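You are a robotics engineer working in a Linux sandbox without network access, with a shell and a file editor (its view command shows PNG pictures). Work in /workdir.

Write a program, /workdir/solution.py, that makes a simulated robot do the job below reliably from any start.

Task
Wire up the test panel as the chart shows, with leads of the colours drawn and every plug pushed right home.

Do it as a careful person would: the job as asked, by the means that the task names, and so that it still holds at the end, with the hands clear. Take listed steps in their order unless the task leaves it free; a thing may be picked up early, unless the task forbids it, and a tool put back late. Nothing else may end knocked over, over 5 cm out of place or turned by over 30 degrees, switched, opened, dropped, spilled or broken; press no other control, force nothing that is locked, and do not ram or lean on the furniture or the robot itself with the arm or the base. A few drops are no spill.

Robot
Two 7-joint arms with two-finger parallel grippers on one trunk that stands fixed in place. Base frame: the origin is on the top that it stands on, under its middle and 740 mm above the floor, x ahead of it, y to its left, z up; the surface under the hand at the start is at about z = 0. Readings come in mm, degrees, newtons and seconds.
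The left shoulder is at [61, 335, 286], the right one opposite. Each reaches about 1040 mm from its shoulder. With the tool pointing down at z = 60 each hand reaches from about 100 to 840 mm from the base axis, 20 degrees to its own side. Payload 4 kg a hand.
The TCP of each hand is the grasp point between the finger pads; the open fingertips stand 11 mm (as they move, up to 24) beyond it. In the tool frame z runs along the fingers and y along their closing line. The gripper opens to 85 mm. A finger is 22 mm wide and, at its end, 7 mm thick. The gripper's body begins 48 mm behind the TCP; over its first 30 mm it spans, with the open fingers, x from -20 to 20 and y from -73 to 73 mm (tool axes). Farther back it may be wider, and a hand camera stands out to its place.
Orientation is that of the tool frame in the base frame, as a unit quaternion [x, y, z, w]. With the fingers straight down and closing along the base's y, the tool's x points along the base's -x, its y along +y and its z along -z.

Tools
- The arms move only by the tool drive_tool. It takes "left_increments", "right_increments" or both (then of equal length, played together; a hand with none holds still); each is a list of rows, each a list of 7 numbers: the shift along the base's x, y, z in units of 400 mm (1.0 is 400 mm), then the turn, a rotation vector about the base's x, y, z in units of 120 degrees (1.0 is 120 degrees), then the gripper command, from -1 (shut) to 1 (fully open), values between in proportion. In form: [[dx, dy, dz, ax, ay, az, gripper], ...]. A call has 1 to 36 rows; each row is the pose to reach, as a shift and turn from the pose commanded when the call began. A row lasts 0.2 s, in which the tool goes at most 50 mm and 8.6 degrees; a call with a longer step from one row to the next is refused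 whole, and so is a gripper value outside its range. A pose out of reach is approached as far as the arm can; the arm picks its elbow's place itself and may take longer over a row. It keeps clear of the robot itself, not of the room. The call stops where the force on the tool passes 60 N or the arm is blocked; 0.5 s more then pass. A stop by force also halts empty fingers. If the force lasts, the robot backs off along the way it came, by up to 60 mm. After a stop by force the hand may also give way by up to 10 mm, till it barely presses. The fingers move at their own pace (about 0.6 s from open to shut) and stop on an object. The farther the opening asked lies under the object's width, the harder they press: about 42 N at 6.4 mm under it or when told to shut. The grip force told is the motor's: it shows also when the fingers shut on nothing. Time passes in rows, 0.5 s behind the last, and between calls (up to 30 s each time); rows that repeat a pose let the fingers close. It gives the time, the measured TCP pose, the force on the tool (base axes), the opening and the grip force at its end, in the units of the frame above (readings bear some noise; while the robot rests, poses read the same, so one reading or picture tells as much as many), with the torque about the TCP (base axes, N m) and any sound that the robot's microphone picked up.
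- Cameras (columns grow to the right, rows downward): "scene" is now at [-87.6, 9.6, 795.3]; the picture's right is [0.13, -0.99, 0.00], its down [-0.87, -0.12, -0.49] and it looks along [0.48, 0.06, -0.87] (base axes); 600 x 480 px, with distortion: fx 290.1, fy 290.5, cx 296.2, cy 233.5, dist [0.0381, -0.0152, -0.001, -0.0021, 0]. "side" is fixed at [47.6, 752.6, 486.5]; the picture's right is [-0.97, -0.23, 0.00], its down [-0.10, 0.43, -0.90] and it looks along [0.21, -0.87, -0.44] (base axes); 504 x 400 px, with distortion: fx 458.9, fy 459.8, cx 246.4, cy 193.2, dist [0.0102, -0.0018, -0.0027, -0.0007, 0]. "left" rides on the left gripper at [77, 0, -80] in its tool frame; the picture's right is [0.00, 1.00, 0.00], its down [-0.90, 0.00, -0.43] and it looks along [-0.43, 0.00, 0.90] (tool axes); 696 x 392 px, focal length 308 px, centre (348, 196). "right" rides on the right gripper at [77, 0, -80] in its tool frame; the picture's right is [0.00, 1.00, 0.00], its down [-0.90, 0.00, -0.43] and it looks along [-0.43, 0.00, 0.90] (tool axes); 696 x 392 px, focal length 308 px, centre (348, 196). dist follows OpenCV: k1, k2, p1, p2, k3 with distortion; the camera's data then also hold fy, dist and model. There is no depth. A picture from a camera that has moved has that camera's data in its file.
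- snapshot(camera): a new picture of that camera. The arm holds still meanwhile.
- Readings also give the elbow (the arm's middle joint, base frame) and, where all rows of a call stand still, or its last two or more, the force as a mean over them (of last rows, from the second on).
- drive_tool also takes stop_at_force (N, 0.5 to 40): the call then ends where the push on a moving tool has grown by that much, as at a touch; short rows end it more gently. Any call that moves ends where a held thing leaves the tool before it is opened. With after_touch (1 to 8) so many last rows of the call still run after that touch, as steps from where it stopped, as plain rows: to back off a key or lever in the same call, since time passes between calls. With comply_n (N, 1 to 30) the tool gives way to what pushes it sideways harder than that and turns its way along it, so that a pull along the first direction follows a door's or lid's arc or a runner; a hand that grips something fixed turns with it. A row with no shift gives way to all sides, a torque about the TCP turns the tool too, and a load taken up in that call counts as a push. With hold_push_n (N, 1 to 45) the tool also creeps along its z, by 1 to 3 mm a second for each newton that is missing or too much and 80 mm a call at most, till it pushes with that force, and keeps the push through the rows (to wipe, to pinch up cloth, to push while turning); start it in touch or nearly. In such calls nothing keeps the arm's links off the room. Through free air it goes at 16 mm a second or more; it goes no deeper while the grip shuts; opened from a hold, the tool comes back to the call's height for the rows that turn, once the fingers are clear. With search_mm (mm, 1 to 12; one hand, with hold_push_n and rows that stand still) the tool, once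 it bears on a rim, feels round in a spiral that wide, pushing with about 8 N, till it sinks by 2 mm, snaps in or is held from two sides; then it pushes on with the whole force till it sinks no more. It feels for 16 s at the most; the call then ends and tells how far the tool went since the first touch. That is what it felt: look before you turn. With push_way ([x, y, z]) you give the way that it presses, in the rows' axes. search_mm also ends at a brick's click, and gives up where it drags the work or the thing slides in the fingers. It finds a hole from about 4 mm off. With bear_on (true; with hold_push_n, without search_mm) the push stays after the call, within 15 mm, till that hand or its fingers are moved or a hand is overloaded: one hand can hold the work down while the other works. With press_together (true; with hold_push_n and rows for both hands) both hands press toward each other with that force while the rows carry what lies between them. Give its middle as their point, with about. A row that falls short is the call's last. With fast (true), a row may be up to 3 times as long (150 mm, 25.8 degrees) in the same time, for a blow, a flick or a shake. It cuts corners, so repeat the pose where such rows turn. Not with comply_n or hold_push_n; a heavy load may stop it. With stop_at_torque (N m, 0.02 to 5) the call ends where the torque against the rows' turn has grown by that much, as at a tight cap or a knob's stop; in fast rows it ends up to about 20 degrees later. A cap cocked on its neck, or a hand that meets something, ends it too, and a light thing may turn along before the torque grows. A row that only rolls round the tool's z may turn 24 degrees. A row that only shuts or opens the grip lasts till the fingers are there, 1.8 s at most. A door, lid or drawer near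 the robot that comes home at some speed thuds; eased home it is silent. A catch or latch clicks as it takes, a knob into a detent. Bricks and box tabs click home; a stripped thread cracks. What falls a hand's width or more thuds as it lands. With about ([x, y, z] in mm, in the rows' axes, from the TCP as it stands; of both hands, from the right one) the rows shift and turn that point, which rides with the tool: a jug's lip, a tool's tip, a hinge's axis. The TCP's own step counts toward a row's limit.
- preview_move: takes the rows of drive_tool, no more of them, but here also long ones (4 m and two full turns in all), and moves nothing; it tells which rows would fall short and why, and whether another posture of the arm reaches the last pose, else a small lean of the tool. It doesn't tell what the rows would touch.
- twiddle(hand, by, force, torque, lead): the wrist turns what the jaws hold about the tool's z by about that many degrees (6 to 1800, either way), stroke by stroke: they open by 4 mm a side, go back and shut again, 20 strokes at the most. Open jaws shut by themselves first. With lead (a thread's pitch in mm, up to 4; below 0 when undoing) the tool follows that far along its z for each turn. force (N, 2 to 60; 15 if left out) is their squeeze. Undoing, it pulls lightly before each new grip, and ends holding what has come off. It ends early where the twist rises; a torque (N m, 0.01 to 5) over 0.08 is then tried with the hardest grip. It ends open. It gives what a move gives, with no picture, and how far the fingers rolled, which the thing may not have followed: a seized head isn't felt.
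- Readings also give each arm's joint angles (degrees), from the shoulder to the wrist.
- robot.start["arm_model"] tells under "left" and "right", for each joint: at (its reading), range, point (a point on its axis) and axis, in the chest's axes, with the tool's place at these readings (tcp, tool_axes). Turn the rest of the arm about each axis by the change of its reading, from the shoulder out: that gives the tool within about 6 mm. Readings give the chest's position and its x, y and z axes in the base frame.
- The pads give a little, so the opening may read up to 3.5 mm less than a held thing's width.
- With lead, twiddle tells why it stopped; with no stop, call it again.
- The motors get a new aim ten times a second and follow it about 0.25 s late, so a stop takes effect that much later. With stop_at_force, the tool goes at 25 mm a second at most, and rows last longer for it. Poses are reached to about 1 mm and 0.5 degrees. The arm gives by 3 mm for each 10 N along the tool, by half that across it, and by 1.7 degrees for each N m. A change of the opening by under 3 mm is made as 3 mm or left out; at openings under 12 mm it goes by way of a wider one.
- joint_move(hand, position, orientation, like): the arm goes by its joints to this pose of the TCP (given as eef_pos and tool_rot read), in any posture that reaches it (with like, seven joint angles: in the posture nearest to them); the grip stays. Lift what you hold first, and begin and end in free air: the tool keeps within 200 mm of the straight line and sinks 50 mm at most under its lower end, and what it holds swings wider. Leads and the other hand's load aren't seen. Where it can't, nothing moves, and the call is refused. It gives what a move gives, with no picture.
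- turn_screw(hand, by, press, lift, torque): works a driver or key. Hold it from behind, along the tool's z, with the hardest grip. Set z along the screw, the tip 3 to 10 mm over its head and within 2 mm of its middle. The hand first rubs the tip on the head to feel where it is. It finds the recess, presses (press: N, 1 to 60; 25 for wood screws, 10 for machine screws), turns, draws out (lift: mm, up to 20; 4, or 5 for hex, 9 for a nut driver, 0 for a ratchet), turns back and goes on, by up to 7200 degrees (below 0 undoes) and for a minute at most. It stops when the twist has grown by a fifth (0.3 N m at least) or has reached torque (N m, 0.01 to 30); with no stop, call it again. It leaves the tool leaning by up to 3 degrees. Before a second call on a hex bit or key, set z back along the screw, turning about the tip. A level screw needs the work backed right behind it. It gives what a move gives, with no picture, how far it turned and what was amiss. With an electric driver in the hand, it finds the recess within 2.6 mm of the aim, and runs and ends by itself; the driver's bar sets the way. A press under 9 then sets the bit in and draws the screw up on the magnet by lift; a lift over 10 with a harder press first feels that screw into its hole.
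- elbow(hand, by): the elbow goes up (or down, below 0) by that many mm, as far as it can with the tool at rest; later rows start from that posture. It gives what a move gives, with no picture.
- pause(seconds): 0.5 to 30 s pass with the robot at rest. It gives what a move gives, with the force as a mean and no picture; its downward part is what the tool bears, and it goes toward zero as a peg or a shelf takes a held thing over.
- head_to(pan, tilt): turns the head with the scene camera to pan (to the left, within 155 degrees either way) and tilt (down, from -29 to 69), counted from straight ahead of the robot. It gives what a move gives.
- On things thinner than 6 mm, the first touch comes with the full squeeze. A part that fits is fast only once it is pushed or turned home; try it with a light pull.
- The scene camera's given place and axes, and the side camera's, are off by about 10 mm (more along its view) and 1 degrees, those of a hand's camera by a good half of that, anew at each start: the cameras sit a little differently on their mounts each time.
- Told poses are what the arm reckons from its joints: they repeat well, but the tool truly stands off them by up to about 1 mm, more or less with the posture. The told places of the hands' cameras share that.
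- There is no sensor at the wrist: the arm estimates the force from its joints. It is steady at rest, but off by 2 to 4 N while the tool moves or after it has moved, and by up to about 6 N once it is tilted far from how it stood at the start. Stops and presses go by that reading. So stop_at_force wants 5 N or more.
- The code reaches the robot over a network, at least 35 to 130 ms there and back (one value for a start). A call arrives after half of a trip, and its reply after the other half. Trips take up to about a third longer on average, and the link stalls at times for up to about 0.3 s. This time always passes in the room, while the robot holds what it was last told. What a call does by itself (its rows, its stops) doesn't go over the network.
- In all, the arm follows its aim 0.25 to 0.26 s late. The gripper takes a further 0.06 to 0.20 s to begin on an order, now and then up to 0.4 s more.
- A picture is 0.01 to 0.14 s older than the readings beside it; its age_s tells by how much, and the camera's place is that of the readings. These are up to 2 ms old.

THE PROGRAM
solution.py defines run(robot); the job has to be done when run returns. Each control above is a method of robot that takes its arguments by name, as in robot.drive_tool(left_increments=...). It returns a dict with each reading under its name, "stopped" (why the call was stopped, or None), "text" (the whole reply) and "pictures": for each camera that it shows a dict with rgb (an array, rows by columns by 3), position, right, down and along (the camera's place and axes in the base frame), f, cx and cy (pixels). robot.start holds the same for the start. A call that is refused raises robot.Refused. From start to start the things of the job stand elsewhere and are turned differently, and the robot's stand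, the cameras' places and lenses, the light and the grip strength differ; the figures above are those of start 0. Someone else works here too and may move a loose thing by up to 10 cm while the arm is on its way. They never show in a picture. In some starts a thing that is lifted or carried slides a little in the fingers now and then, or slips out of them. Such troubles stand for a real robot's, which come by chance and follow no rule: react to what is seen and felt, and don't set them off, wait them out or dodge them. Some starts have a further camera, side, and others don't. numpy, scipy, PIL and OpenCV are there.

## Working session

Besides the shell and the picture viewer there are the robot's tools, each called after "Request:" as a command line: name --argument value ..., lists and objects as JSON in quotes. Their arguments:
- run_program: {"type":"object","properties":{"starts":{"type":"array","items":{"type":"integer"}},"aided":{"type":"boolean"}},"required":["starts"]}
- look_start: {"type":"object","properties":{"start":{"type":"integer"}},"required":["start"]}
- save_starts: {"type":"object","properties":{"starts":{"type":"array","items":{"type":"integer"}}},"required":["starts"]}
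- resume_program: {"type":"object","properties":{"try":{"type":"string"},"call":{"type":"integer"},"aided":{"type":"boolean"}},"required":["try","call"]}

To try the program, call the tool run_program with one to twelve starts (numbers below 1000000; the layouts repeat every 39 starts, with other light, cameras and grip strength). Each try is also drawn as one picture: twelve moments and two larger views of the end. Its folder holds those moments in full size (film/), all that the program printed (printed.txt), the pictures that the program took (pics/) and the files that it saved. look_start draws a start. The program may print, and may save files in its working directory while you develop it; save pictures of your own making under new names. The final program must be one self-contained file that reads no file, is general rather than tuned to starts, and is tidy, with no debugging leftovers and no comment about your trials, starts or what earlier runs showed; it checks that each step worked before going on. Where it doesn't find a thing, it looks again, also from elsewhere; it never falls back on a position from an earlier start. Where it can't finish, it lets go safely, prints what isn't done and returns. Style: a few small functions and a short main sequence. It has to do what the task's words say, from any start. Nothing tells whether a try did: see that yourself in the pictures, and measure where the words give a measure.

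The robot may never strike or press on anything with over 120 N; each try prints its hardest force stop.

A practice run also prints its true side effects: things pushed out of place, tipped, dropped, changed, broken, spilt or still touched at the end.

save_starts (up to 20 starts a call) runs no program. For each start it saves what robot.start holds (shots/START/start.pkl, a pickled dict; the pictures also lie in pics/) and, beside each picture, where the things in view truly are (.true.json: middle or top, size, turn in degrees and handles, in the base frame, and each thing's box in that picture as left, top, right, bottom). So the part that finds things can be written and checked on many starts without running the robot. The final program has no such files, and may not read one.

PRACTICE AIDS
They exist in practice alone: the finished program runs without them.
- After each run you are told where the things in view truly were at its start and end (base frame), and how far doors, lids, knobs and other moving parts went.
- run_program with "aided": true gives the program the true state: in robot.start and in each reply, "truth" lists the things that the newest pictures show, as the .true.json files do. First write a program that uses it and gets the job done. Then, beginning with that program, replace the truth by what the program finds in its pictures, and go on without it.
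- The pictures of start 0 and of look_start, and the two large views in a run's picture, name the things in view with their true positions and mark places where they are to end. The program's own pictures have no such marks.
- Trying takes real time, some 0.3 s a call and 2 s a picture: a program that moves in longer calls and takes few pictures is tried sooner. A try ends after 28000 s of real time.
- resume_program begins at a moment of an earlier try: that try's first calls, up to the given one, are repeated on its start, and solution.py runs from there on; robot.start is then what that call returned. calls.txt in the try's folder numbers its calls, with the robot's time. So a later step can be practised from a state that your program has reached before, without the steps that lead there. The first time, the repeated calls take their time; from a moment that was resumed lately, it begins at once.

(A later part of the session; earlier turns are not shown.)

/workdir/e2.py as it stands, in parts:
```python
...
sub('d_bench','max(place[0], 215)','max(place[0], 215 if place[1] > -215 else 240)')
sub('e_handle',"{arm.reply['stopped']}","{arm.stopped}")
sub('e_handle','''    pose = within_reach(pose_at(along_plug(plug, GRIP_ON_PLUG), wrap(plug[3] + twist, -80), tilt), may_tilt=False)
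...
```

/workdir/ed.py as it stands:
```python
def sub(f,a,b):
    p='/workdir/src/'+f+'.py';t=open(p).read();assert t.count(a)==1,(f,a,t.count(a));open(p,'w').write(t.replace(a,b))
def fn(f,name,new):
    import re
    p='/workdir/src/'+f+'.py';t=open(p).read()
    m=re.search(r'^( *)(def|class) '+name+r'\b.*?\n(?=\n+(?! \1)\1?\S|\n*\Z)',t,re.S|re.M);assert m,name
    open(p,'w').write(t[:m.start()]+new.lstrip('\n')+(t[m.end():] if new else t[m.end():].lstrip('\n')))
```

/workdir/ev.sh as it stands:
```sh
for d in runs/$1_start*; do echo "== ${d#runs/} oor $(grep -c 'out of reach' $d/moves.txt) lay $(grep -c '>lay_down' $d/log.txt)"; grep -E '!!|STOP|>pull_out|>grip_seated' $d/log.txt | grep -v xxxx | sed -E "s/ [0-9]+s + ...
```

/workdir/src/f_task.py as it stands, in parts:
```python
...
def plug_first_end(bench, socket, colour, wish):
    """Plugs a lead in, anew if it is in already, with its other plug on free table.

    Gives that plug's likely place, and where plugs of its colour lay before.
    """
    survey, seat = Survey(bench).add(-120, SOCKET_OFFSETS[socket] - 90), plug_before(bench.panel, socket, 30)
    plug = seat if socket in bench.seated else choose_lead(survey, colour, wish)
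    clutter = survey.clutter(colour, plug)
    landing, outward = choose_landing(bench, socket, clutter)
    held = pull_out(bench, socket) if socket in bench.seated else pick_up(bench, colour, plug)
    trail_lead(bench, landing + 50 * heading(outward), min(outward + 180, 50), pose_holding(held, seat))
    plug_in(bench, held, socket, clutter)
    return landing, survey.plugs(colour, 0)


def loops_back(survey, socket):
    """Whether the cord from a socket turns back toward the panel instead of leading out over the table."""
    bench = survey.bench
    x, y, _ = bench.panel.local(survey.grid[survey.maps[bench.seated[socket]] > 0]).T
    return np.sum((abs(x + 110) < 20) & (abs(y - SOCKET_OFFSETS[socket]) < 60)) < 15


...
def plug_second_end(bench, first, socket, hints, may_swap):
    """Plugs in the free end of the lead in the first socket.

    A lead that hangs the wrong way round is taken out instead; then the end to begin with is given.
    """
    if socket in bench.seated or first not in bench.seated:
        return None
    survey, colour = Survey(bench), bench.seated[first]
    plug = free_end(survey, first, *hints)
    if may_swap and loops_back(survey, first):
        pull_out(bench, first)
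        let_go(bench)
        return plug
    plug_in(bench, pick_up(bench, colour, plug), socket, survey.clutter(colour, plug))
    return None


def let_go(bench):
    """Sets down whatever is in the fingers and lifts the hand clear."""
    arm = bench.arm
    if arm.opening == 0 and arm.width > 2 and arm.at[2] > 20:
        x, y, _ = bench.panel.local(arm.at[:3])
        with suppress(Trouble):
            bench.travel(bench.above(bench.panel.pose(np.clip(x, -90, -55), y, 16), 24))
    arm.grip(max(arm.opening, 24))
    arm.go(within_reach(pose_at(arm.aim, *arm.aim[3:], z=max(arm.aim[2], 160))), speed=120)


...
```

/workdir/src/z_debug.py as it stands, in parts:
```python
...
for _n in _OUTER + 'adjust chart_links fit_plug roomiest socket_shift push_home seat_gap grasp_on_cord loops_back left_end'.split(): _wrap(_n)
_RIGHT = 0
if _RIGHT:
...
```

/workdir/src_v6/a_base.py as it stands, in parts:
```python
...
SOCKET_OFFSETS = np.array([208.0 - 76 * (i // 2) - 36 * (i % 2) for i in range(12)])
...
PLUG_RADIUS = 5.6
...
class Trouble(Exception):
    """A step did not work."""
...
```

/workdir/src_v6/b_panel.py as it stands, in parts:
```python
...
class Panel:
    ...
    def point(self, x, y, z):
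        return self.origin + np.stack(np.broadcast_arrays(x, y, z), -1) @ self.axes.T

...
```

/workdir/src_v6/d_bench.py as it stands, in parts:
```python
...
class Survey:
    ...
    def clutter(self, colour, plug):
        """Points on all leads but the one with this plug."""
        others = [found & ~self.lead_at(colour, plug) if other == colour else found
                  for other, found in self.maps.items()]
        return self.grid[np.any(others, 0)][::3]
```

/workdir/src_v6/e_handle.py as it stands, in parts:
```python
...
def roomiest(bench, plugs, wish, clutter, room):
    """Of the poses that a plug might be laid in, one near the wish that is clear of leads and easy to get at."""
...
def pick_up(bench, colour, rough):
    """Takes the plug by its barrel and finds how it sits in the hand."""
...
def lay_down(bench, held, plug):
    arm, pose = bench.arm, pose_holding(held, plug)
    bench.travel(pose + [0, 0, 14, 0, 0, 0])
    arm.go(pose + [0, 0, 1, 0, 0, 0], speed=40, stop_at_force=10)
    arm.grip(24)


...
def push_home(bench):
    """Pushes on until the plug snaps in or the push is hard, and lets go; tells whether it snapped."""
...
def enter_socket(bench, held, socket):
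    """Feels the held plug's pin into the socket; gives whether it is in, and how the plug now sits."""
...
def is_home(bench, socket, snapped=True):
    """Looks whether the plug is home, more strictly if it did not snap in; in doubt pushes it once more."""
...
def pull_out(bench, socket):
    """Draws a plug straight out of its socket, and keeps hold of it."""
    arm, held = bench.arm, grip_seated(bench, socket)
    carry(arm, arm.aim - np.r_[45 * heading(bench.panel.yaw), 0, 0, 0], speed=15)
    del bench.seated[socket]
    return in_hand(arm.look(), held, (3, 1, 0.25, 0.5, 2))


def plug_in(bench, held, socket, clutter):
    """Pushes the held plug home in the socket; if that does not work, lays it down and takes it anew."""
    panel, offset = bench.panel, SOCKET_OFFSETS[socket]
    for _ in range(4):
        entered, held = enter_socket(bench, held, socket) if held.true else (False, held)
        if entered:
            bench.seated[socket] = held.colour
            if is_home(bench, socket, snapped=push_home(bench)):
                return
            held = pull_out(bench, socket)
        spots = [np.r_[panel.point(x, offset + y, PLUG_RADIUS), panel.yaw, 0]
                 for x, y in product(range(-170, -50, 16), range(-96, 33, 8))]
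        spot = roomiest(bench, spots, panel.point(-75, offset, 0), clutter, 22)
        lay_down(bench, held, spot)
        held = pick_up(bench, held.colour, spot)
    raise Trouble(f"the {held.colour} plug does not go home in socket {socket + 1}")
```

View /workdir/runs/032_start311/hang.png

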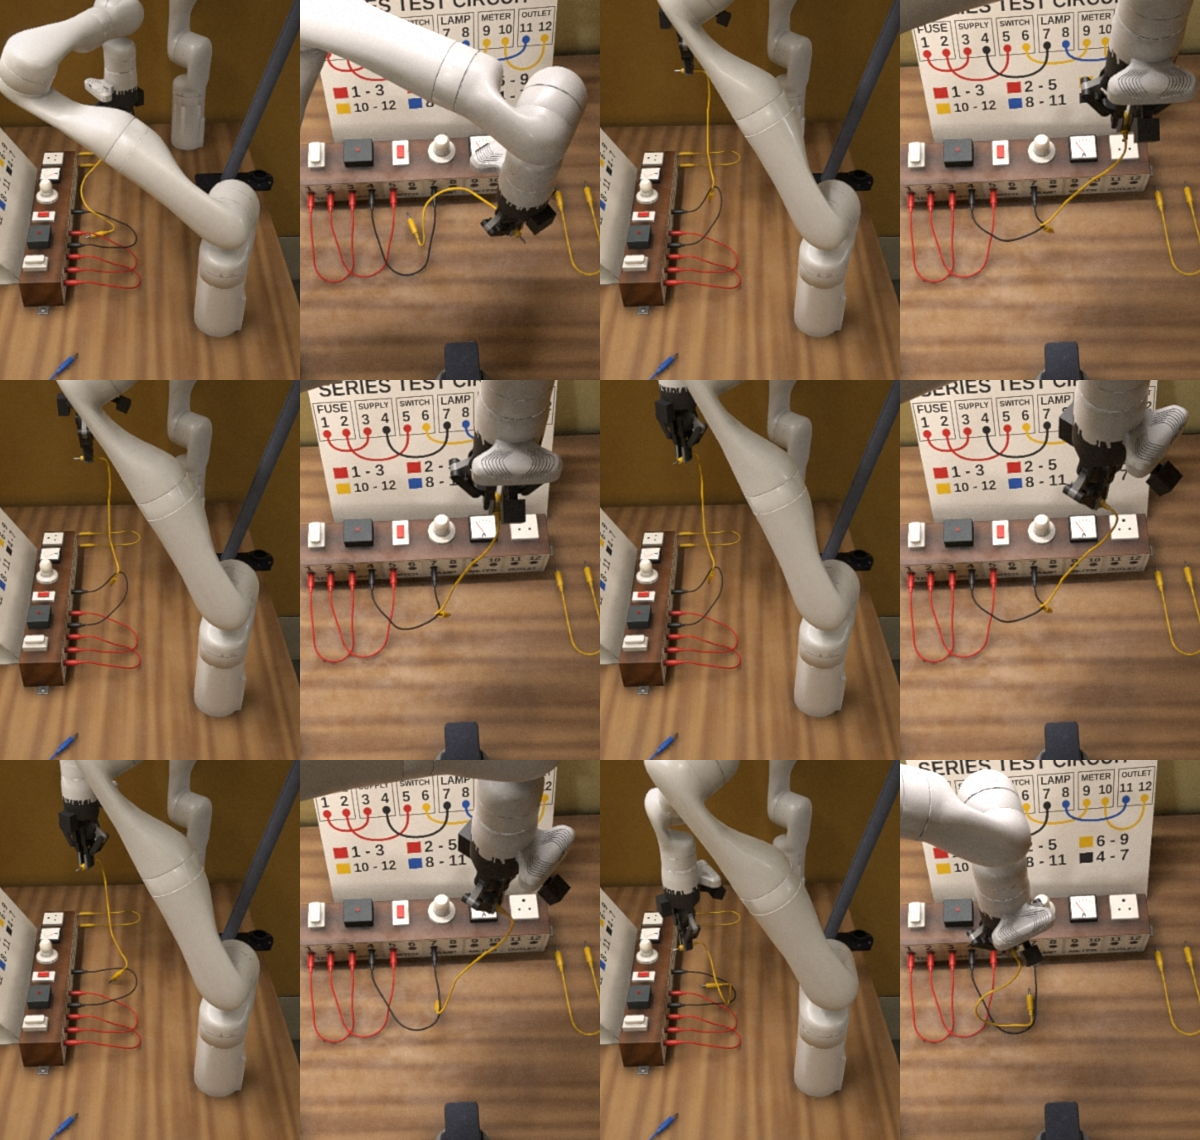

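```bash
cd /workdir && python - <<'E'
from ed import *
fn('e_handle','plug_in','''def set_aside(bench, held, socket, clutter):
    """Lays the held plug on free table near the socket; gives its pose there."""
    panel, offset = bench.panel, SOCKET_OFFSETS[socket]
    spots = [np.r_[panel.point(x, offset + y, PLUG_RADIUS), panel.yaw, 0]
             for x, y in product(range(-170, -50, 16), range(-96, 33, 8))]
    spot = roomiest(bench, spots, panel.point(-75, offset - 48, 0), clutter, 22)
    lay_down(bench, held, spot)
    return spot


def plug_in(bench, held, socket, clutter):
    """Pushes the held plug home in the socket; if that does not work, lays it down and takes it anew."""
    for _ in range(4):
        entered, held = enter_socket(bench, held, socket) if held.true else (False, held)
        if entered:
            bench.seated[socket] = held.colour
            if is_home(bench, socket, snapped=push_home(bench)):
                return
            held = pull_out(bench, socket)
        held = pick_up(bench, held.colour, set_aside(bench, held, socket, clutter))
    raise Trouble(f"the {held.colour} plug does not go home in socket {socket + 1}")
''')
sub('e_handle','def set_aside(bench, held, socket, clutter):\n    """Lays the held plug on free table near the socket; gives its pose there."""\n    panel, offset = bench.panel, SOCKET_OFFSETS[socket]',
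 'def set_aside(bench, held, offset, clutter):\n    """Lays the held plug on free table before a place along the panel; gives its pose there."""\n    panel = bench.panel')
sub('e_handle','panel.point(-75, offset - 48, 0)','panel.point(-75, offset, 0)')
sub('e_handle','set_aside(bench, held, socket, clutter))','set_aside(bench, held, SOCKET_OFFSETS[socket], clutter))')
sub('f_task','''    if may_swap and loops_back(survey, first):
        pull_out(bench, first)
        let_go(bench)
        return plug
    plug_in(bench, pick_up(bench, colour, plug), socket, survey.clutter(colour, plug))''','''    clutter = survey.clutter(colour, plug)
    if may_swap and loops_back(survey, first):
        set_aside(bench, pull_out(bench, first), SOCKET_OFFSETS[first] - 65, np.vstack([clutter, plug[:3]]))
        return plug
    plug_in(bench, pick_up(bench, colour, plug), socket, clutter)''')
sub('f_task','''    """Sets down whatever is in the fingers and lifts the hand clear."""''','''    """Sets down whatever is in the fingers and lifts the hand clear, slowly in case a cord has caught on it."""''')
sub('f_task','z=max(arm.aim[2], 160))), speed=120)','z=max(arm.aim[2], 220))), speed=35)')
E
tail -c 300 src/e_handle.py | cat -A | tail -4; python res.py x29_start311 < body1.txt
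```

```text
        held = pick_up(bench, held.colour, set_aside(bench, held, SOCKET_OFFSETS[socket], clutter))$
    raise Trouble(f"the {held.colour} plug does not go home in socket {socket + 1}")$
$
$
```

Request:
resume_program --try "029_start311" --call 349

```text
start 311: the program ran to its end; ended at 734 s after 85 calls; force stops 0; side effects: none; picture: runs/033_start311/film.png
truly, at the start (base frame, mm): red patch lead middle [184.0, 377.0, 3.0]; red banana plug middle [286.0, 369.0, 6.0], turned -111.0 degrees; red banana plug middle [265.0, 314.0, 6.0], turned -111.0 degrees; red patch lead middle [199.0, -9.0, 3.0]; red banana plug middle [295.0, 29.0, 6.0], turned -85.0 degrees; red banana plug middle [300.0, -29.0, 6.0], turned -85.0 degrees; yellow patch lead middle [262.0, -248.0, 3.0]; yellow banana plug middle [357.0, -210.0, 6.0], turned -85.0 degrees; yellow banana plug middle [362.0, -268.0, 6.0], turned -85.0 degrees; yellow patch lead middle [243.0, 134.0, 6.0]; yellow banana plug middle [346.0, 133.0, 6.0], turned -111.0 degrees; yellow banana plug middle [325.0, 79.0, 6.0], turned -111.0 degrees; blue patch lead middle [146.0, 107.0, 3.0]; blue banana plug middle [232.0, 163.0, 6.0], turned -73.0 degrees; blue banana plug middle [249.0, 108.0, 6.0], turned -73.0 degrees; black patch lead middle [145.0, -140.0, 3.0]
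truly, at the end (base frame, mm): red patch lead middle [268.0, 220.0, 22.0]; red banana plug middle [363.0, 258.0, 42.0], turned -90.0 degrees; red banana plug middle [363.0, 182.0, 42.0], turned -90.0 degrees; red patch lead middle [271.0, 164.0, 21.0]; red banana plug middle [363.0, 222.0, 42.0], turned -90.0 degrees; red banana plug middle [363.0, 106.0, 42.0], turned -90.0 degrees; yellow patch lead middle [262.0, -248.0, 3.0]; yellow banana plug middle [357.0, -210.0, 6.0], turned -85.0 degrees; yellow banana plug middle [362.0, -268.0, 6.0], turned -85.0 degrees; yellow patch lead middle [280.0, 26.0, 22.0]; yellow banana plug middle [363.0, 70.0, 42.0], turned -90.0 degrees; yellow banana plug middle [363.0, -46.0, 42.0], turned 91.0 degrees; blue patch lead middle [460.0, 507.0, 4.0]; blue banana plug middle [566.0, 434.0, 6.0], turned -123.0 degrees; blue banana plug middle [357.0, 427.0, 6.0], turned 139.0 degrees; black patch lead middle [270.0, 89.0, 21.0]
end 85 734.2 12
```

```bash
cd /workdir && grep -v 'fit_plug\|socket_shift\|enter_socket' runs/033_start311/log.txt | cut -c1-130
```

```text
1 594s >plug_second_end  5 8 ([275.4 -85.4 5.6] ()) True
4 597s  survey yel(-13 -319 6 99) yel(-133 -147 -150 99) yel(-37 -260 6 48)
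4 597s  =loops_back  5 -> True
4 597s  >pull_out  5
4 597s   >grip_seated  5
8 606s   =grip_seated -> (yellow [8.0 0.0 -1.0 0.0 0.0] True)
10 612s  =pull_out -> (yellow [8.4 -0.1 -1.0 0.1 0.9] True)
10 612s  =roomiest  # [300.3 4.6 0.0] # 22 -> [301.3 4.6 5.6 0.1 0.0]
10 612s  >lay_down  (yellow [8.4 -0.1 -1.0 0.1 0.9] True) [301.3 4.6 5.6 0.1 0.0]
15 623s =plug_second_end -> [242.3 -98.3 5.6 -150.0 0.0]
15 623s >plug_first_end  5 yellow [242.3 -98.3 5.6 -150.0 0.0]
19 627s  survey yel(-14 -317 6 99) yel(-139 -147 -168 98) yel(-77 -41 42 95) yel(-23 -260 6 89)
19 627s  =roomiest  # [275.4 -85.4 0.0] # 45 -> [260.4 -100.4 5.6 -65.9 0.0]
19 627s  >pick_up  yellow [236.3 -98.3 5.6 -168.0 0.0]
29 644s  =pick_up -> (yellow [6.1 -0.1 -1.3 -0.0 -0.0] True)
29 644s  >trail_lead  [242.6 -147.1 5.6] 50 [327.2 69.8 43.3 0.1 0.0 0.0]
46 687s  =push_home  -> True
50 690s  =seat_gap  5 -> -0.50
50 690s =plug_first_end -> ([260.4 -100.4 5.6] ([360.8 -267.8 5.6 6.0 0.0] [236.3 -98.3 5.6 -168.0 0.0] [297.8 8.2 5.6 42.0 0.0] [
50 690s >plug_second_end  5 8 ([260.4 -100.4 5.6] ([360.8 -267.8 5.6 6.0 0.0] [236.3 -98.3 5.6 -168.0 0.0] [297.8 8.2 5.6 42.0 0.0
53 694s  survey yel(-14 -317 6 99) yel(-108 -154 18 98) yel(-37 -260 6 43)
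53 694s  =loops_back  5 -> False
53 694s  >pick_up  yellow [267.1 -104.8 5.6 18.0 0.0]
62 705s  =pick_up -> (yellow [6.5 -0.0 -1.9 -0.2 -10.9] True)
78 728s  =push_home  -> True
82 731s  =seat_gap  8 -> -0.90
```

```bash
cd /workdir && cp -r src src_v7 && sed -i 's/^_RIGHT = 0/_RIGHT = 1/' src/z_debug.py && sh mk.sh && sed -i 's/^_RIGHT = 1/_RIGHT = 0/' src/z_debug.py
```

```text
(no output)
```

Request:
run_program --starts '[264,242,247,273,300,318]'

```text
start 264: the program ran to its end; ended at 1030 s after 587 calls; force stops 0; side effects: none; picture: runs/034_start264/film.png
truly, at the start (base frame, mm): red patch lead middle [162.0, 224.0, 3.0]; red banana plug middle [224.0, 305.0, 6.0], turned -54.0 degrees; red banana plug middle [258.0, 258.0, 6.0], turned -54.0 degrees; red patch lead middle [81.0, -127.0, 4.0]; red banana plug middle [178.0, -80.0, 6.0], turned -79.0 degrees; red banana plug middle [176.0, -135.0, 6.0], turned -74.0 degrees; yellow patch lead middle [198.0, -347.0, 3.0]; yellow banana plug middle [299.0, -328.0, 6.0], turned -96.0 degrees; yellow banana plug middle [294.0, -386.0, 6.0], turned -96.0 degrees; yellow patch lead middle [141.0, -9.0, 3.0]; yellow banana plug middle [236.0, 30.0, 6.0], turned -84.0 degrees; yellow banana plug middle [242.0, -27.0, 6.0], turned -84.0 degrees; blue patch lead middle [51.0, 116.0, 3.0]; blue banana plug middle [151.0, 138.0, 6.0], turned -94.0 degrees; blue banana plug middle [147.0, 80.0, 6.0], turned -94.0 degrees; black patch lead middle [110.0, -195.0, 4.0]
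truly, at the end (base frame, mm): red patch lead middle [172.0, 119.0, 30.0]; red banana plug middle [263.0, 82.0, 42.0], turned -94.0 degrees; red banana plug middle [263.0, 158.0, 42.0], turned -90.0 degrees; red patch lead middle [178.0, 65.0, 28.0]; red banana plug middle [263.0, 6.0, 42.0], turned -92.0 degrees; red banana plug middle [263.0, 122.0, 42.0], turned -90.0 degrees; yellow patch lead middle [182.0, -86.0, 25.0]; yellow banana plug middle [263.0, -146.0, 42.0], turned -90.0 degrees; yellow banana plug middle [263.0, -30.0, 42.0], turned -90.0 degrees; yellow patch lead middle [169.0, -215.0, 23.0]; yellow banana plug middle [263.0, -182.0, 42.0], turned -89.0 degrees; yellow banana plug middle [263.0, -258.0, 42.0], turned -90.0 degrees; blue patch lead middle [172.0, -157.0, 29.0]; blue banana plug middle [263.0, -106.0, 42.0], turned 91.0 degrees; blue banana plug middle [263.0, -222.0, 42.0], turned 89.0 degrees; black patch lead middle [176.0, -15.0, 29.0]
end 587 1029.8 106

start 242: the program ran to its end; ended at 986 s after 587 calls; force stops 0; side effects: none; picture: runs/034_start242/film.png
truly, at the start (base frame, mm): red patch lead middle [371.0, 344.0, 3.0]; red banana plug middle [468.0, 311.0, 6.0], turned -125.0 degrees; red banana plug middle [435.0, 264.0, 6.0], turned -125.0 degrees; red patch lead middle [216.0, -128.0, 3.0]; red banana plug middle [305.0, -77.0, 6.0], turned -77.0 degrees; red banana plug middle [318.0, -133.0, 6.0], turned -77.0 degrees; yellow patch lead middle [301.0, -328.0, 3.0]; yellow banana plug middle [402.0, -348.0, 6.0], turned -118.0 degrees; yellow banana plug middle [375.0, -400.0, 6.0], turned -118.0 degrees; yellow patch lead middle [250.0, 6.0, 3.0]; yellow banana plug middle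 [350.0, 30.0, 6.0], turned -93.0 degrees; yellow banana plug middle [347.0, -28.0, 6.0], turned -93.0 degrees; blue patch lead middle [268.0, 132.0, 3.0]; blue banana plug middle [364.0, 169.0, 6.0], turned -85.0 degrees; blue banana plug middle [369.0, 111.0, 6.0], turned -85.0 degrees; black patch lead middle [293.0, -170.0, 3.0]
truly, at the end (base frame, mm): red patch lead middle [329.0, 127.0, 21.0]; red banana plug middle [413.0, 82.0, 42.0], turned -90.0 degrees; red banana plug middle [413.0, 158.0, 42.0], turned -90.0 degrees; red patch lead middle [329.0, 61.0, 28.0]; red banana plug middle [413.0, 6.0, 42.0], turned -91.0 degrees; red banana plug middle [413.0, 122.0, 42.0], turned -90.0 degrees; yellow patch lead middle [325.0, -93.0, 30.0]; yellow banana plug middle [413.0, -146.0, 42.0], turned -106.0 degrees; yellow banana plug middle [413.0, -30.0, 42.0], turned -90.0 degrees; yellow patch lead middle [318.0, -212.0, 28.0]; yellow banana plug middle [413.0, -182.0, 42.0], turned 91.0 degrees; yellow banana plug middle [413.0, -258.0, 42.0], turned -89.0 degrees; blue patch lead middle [324.0, -171.0, 29.0]; blue banana plug middle [413.0, -222.0, 42.0], turned 91.0 degrees; blue banana plug middle [413.0, -106.0, 42.0], turned -90.0 degrees; black patch lead middle [323.0, -25.0, 22.0]
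end 587 985.5 81

start 247: the program ran to its end; ended at 908 s after 552 calls; force stops 0; side effects: none; picture: runs/034_start247/film.png
truly, at the start (base frame, mm): red patch lead middle [258.0, 273.0, 3.0]; red banana plug middle [339.0, 337.0, 6.0], turned -68.0 degrees; red banana plug middle [360.0, 283.0, 6.0], turned -68.0 degrees; red patch lead middle [177.0, -56.0, 3.0]; red banana plug middle [267.0, -8.0, 6.0], turned -78.0 degrees; red banana plug middle [279.0, -64.0, 6.0], turned -78.0 degrees; yellow patch lead middle [175.0, -253.0, 4.0]; yellow banana plug middle [273.0, -282.0, 6.0], turned -121.0 degrees; yellow banana plug middle [244.0, -329.0, 6.0], turned -126.0 degrees; yellow patch lead middle [139.0, 58.0, 3.0]; yellow banana plug middle [231.0, 104.0, 6.0], turned -80.0 degrees; yellow banana plug middle [241.0, 47.0, 6.0], turned -80.0 degrees; blue patch lead middle [125.0, 209.0, 3.0]; blue banana plug middle [226.0, 226.0, 6.0], turned -97.0 degrees; blue banana plug middle [219.0, 168.0, 6.0], turned -97.0 degrees; black patch lead middle [157.0, -183.0, 3.0]
truly, at the end (base frame, mm): red patch lead middle [221.0, 114.0, 21.0]; red banana plug middle [313.0, 172.0, 42.0], turned -90.0 degrees; red banana plug middle [313.0, 56.0, 42.0], turned -90.0 degrees; red patch lead middle [229.0, 175.0, 21.0]; red banana plug middle [313.0, 132.0, 42.0], turned -90.0 degrees; red banana plug middle [313.0, 208.0, 42.0], turned -90.0 degrees; yellow patch lead middle [233.0, -36.0, 24.0]; yellow banana plug middle [313.0, -96.0, 42.0], turned -90.0 degrees; yellow banana plug middle [313.0, 20.0, 42.0], turned -90.0 degrees; yellow patch lead middle [219.0, -162.0, 28.0]; yellow banana plug middle [313.0, -132.0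, 42.0], turned 90.0 degrees; yellow banana plug middle [313.0, -208.0, 42.0], turned -91.0 degrees; blue patch lead middle [222.0, -107.0, 29.0]; blue banana plug middle [313.0, -56.0, 42.0], turned 91.0 degrees; blue banana plug middle [313.0, -172.0, 42.0], turned 88.0 degrees; black patch lead middle [231.0, 38.0, 26.0]
end 552 908.1 87

start 273: the program ran to its end; ended at 906 s after 538 calls; force stops 0; side effects: none; picture: runs/034_start273/film.png
truly, at the start (base frame, mm): red patch lead middle [149.0, 247.0, 4.0]; red banana plug middle [235.0, 303.0, 6.0], turned -73.0 degrees; red banana plug middle [252.0, 246.0, 6.0], turned -75.0 degrees; red patch lead middle [209.0, -42.0, 3.0]; red banana plug middle [307.0, -11.0, 6.0], turned -89.0 degrees; red banana plug middle [308.0, -69.0, 6.0], turned -89.0 degrees; yellow patch lead middle [235.0, -260.0, 3.0]; yellow banana plug middle [336.0, -278.0, 6.0], turned -116.0 degrees; yellow banana plug middle [311.0, -330.0, 6.0], turned -116.0 degrees; yellow patch lead middle [197.0, 87.0, 3.0]; yellow banana plug middle [298.0, 106.0, 6.0], turned -96.0 degrees; yellow banana plug middle [292.0, 49.0, 6.0], turned -96.0 degrees; blue patch lead middle [223.0, 242.0, 3.0]; blue banana plug middle [323.0, 220.0, 6.0], turned -120.0 degrees; blue banana plug middle [295.0, 169.0, 6.0], turned -119.0 degrees; black patch lead middle [155.0, -143.0, 3.0]
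truly, at the end (base frame, mm): red patch lead middle [271.0, 165.0, 31.0]; red banana plug middle [363.0, 132.0, 42.0], turned -92.0 degrees; red banana plug middle [363.0, 208.0, 42.0], turned -90.0 degrees; red patch lead middle [276.0, 110.0, 30.0]; red banana plug middle [363.0, 56.0, 42.0], turned -92.0 degrees; red banana plug middle [363.0, 172.0, 42.0], turned -90.0 degrees; yellow patch lead middle [278.0, -40.0, 29.0]; yellow banana plug middle [363.0, -96.0, 42.0], turned -90.0 degrees; yellow banana plug middle [363.0, 20.0, 42.0], turned -90.0 degrees; yellow patch lead middle [268.0, -162.0, 28.0]; yellow banana plug middle [363.0, -132.0, 42.0], turned 91.0 degrees; yellow banana plug middle [363.0, -208.0, 42.0], turned -86.0 degrees; blue patch lead middle [271.0, -107.0, 27.0]; blue banana plug middle [363.0, -56.0, 42.0], turned 88.0 degrees; blue banana plug middle [363.0, -172.0, 42.0], turned -91.0 degrees; black patch lead middle [274.0, 34.0, 29.0]
end 538 905.6 79

start 300: the program ran to its end; ended at 908 s after 545 calls; force stops 0; side effects: none; picture: runs/034_start300/film.png
truly, at the start (base frame, mm): red patch lead middle [225.0, 252.0, 3.0]; red banana plug middle [328.0, 254.0, 6.0], turned -105.0 degrees; red banana plug middle [313.0, 198.0, 6.0], turned -105.0 degrees; red patch lead middle [221.0, -102.0, 5.0]; red banana plug middle [321.0, -85.0, 6.0], turned -94.0 degrees; red banana plug middle [318.0, -134.0, 6.0], turned -98.0 degrees; yellow patch lead middle [271.0, -276.0, 3.0]; yellow banana plug middle [372.0, -293.0, 6.0], turned -116.0 degrees; yellow banana plug middle [347.0, -345.0, 6.0], turned -116.0 degrees; yellow patch lead middle [260.0, -48.0, 3.0]; yellow banana plug middle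 [343.0, 16.0, 6.0], turned -69.0 degrees; yellow banana plug middle [361.0, -40.0, 6.0], turned -67.0 degrees; blue patch lead middle [226.0, 80.0, 3.0]; blue banana plug middle [302.0, 150.0, 6.0], turned -64.0 degrees; blue banana plug middle [327.0, 97.0, 6.0], turned -64.0 degrees; black patch lead middle [226.0, -153.0, 3.0]
truly, at the end (base frame, mm): red patch lead middle [328.0, 122.0, 22.0]; red banana plug middle [413.0, 82.0, 42.0], turned -90.0 degrees; red banana plug middle [413.0, 158.0, 42.0], turned -90.0 degrees; red patch lead middle [325.0, 60.0, 30.0]; red banana plug middle [413.0, 6.0, 42.0], turned -92.0 degrees; red banana plug middle [413.0, 122.0, 42.0], turned -90.0 degrees; yellow patch lead middle [333.0, -86.0, 23.0]; yellow banana plug middle [413.0, -146.0, 42.0], turned -90.0 degrees; yellow banana plug middle [413.0, -30.0, 42.0], turned -90.0 degrees; yellow patch lead middle [319.0, -212.0, 29.0]; yellow banana plug middle [413.0, -182.0, 42.0], turned 90.0 degrees; yellow banana plug middle [413.0, -258.0, 42.0], turned -86.0 degrees; blue patch lead middle [321.0, -160.0, 23.0]; blue banana plug middle [413.0, -106.0, 42.0], turned -89.0 degrees; blue banana plug middle [413.0, -222.0, 42.0], turned -90.0 degrees; black patch lead middle [331.0, -11.0, 25.0]
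end 545 908.2 82

start 318: the program ran to its end; ended at 926 s after 535 calls; force stops 0; side effects: none; picture: runs/034_start318/film.png
truly, at the start (base frame, mm): red patch lead middle [304.0, 408.0, 3.0]; red banana plug middle [403.0, 381.0, 6.0], turned -122.0 degrees; red banana plug middle [372.0, 331.0, 6.0], turned -122.0 degrees; red patch lead middle [282.0, -70.0, 3.0]; red banana plug middle [351.0, 6.0, 6.0], turned -59.0 degrees; red banana plug middle [381.0, -43.0, 6.0], turned -59.0 degrees; yellow patch lead middle [253.0, -309.0, 3.0]; yellow banana plug middle [336.0, -248.0, 6.0], turned -70.0 degrees; yellow banana plug middle [355.0, -303.0, 6.0], turned -70.0 degrees; yellow patch lead middle [260.0, 137.0, 3.0]; yellow banana plug middle [363.0, 133.0, 6.0], turned -110.0 degrees; yellow banana plug middle [344.0, 78.0, 6.0], turned -109.0 degrees; blue patch lead middle [183.0, 192.0, 4.0]; blue banana plug middle [276.0, 239.0, 6.0], turned -79.0 degrees; blue banana plug middle [284.0, 178.0, 6.0], turned -81.0 degrees; black patch lead middle [193.0, -118.0, 3.0]
truly, at the end (base frame, mm): red patch lead middle [328.0, 219.0, 22.0]; red banana plug middle [413.0, 182.0, 42.0], turned -90.0 degrees; red banana plug middle [413.0, 258.0, 42.0], turned -90.0 degrees; red patch lead middle [330.0, 160.0, 28.0]; red banana plug middle [413.0, 106.0, 42.0], turned -91.0 degrees; red banana plug middle [413.0, 222.0, 42.0], turned -90.0 degrees; yellow patch lead middle [324.0, 7.0, 30.0]; yellow banana plug middle [413.0, -46.0, 42.0], turned -103.0 degrees; yellow banana plug middle [413.0, 70.0, 42.0], turned -90.0 degrees; yellow patch lead middle [319.0, -112.0, 28.0]; yellow banana plug middle [413.0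, -82.0, 42.0], turned 90.0 degrees; yellow banana plug middle [413.0, -158.0, 42.0], turned -90.0 degrees; blue patch lead middle [321.0, -58.0, 27.0]; blue banana plug middle [413.0, -6.0, 42.0], turned 89.0 degrees; blue banana plug middle [413.0, -122.0, 42.0], turned -91.0 degrees; black patch lead middle [333.0, 90.0, 24.0]
end 535 926.1 77
```

```bash
cd /workdir && sh ev.sh 034 | cut -c1-150; for d in runs/034*; do echo $d $(grep -o 'loops_back .*' $d/log.txt | sed 's/loops_back  //; s/ -> False/./; s/ -> True/T/'); done
```

```text
== 034_start242 oor 0 lay 3
263 >pull_out  3
263 >grip_seated  3
== 034_start247 oor 0 lay 2
297 !! pick_up ('no black plug lies where one seemed to be')
== 034_start264 oor 5 lay 3
492 !! pick_up ('the arm did not get through: out of reach')
512 !! pick_up ('a yellow plug had to be drawn clear first')
== 034_start273 oor 0 lay 2
386 STOP :  changed by as much as w [-2.4 1.5 0.0]
387 STOP : it sank and bears again, or is held from two  [-3.2 -0.4 -0.1]
== 034_start300 oor 0 lay 2
462 STOP : it sank and bears again, or is held from two  [-0.7 -0.2 0.9]
494 STOP : it sank and bears again, or is held from two  [-1.9 -0.2 -1.1]
== 034_start318 oor 0 lay 2
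178 STOP :  changed by as much as w [0.9 -1.0 0.2]
179 STOP : it sank and bears again, or is held from two  [-0.8 -0.6 0.0]
runs/034_start242 0. 1. 3T 3. 5. 7. 9.
runs/034_start247 0. 1. 3. 5. 7. 9.
runs/034_start264 0. 1. 3. 5. 7. 9. 9. 9.
runs/034_start273 0. 1. 3. 5. 7. 9.
runs/034_start300 0. 1. 3. 5. 7. 9.
runs/034_start318 0. 1. 3. 5. 7. 9.
```

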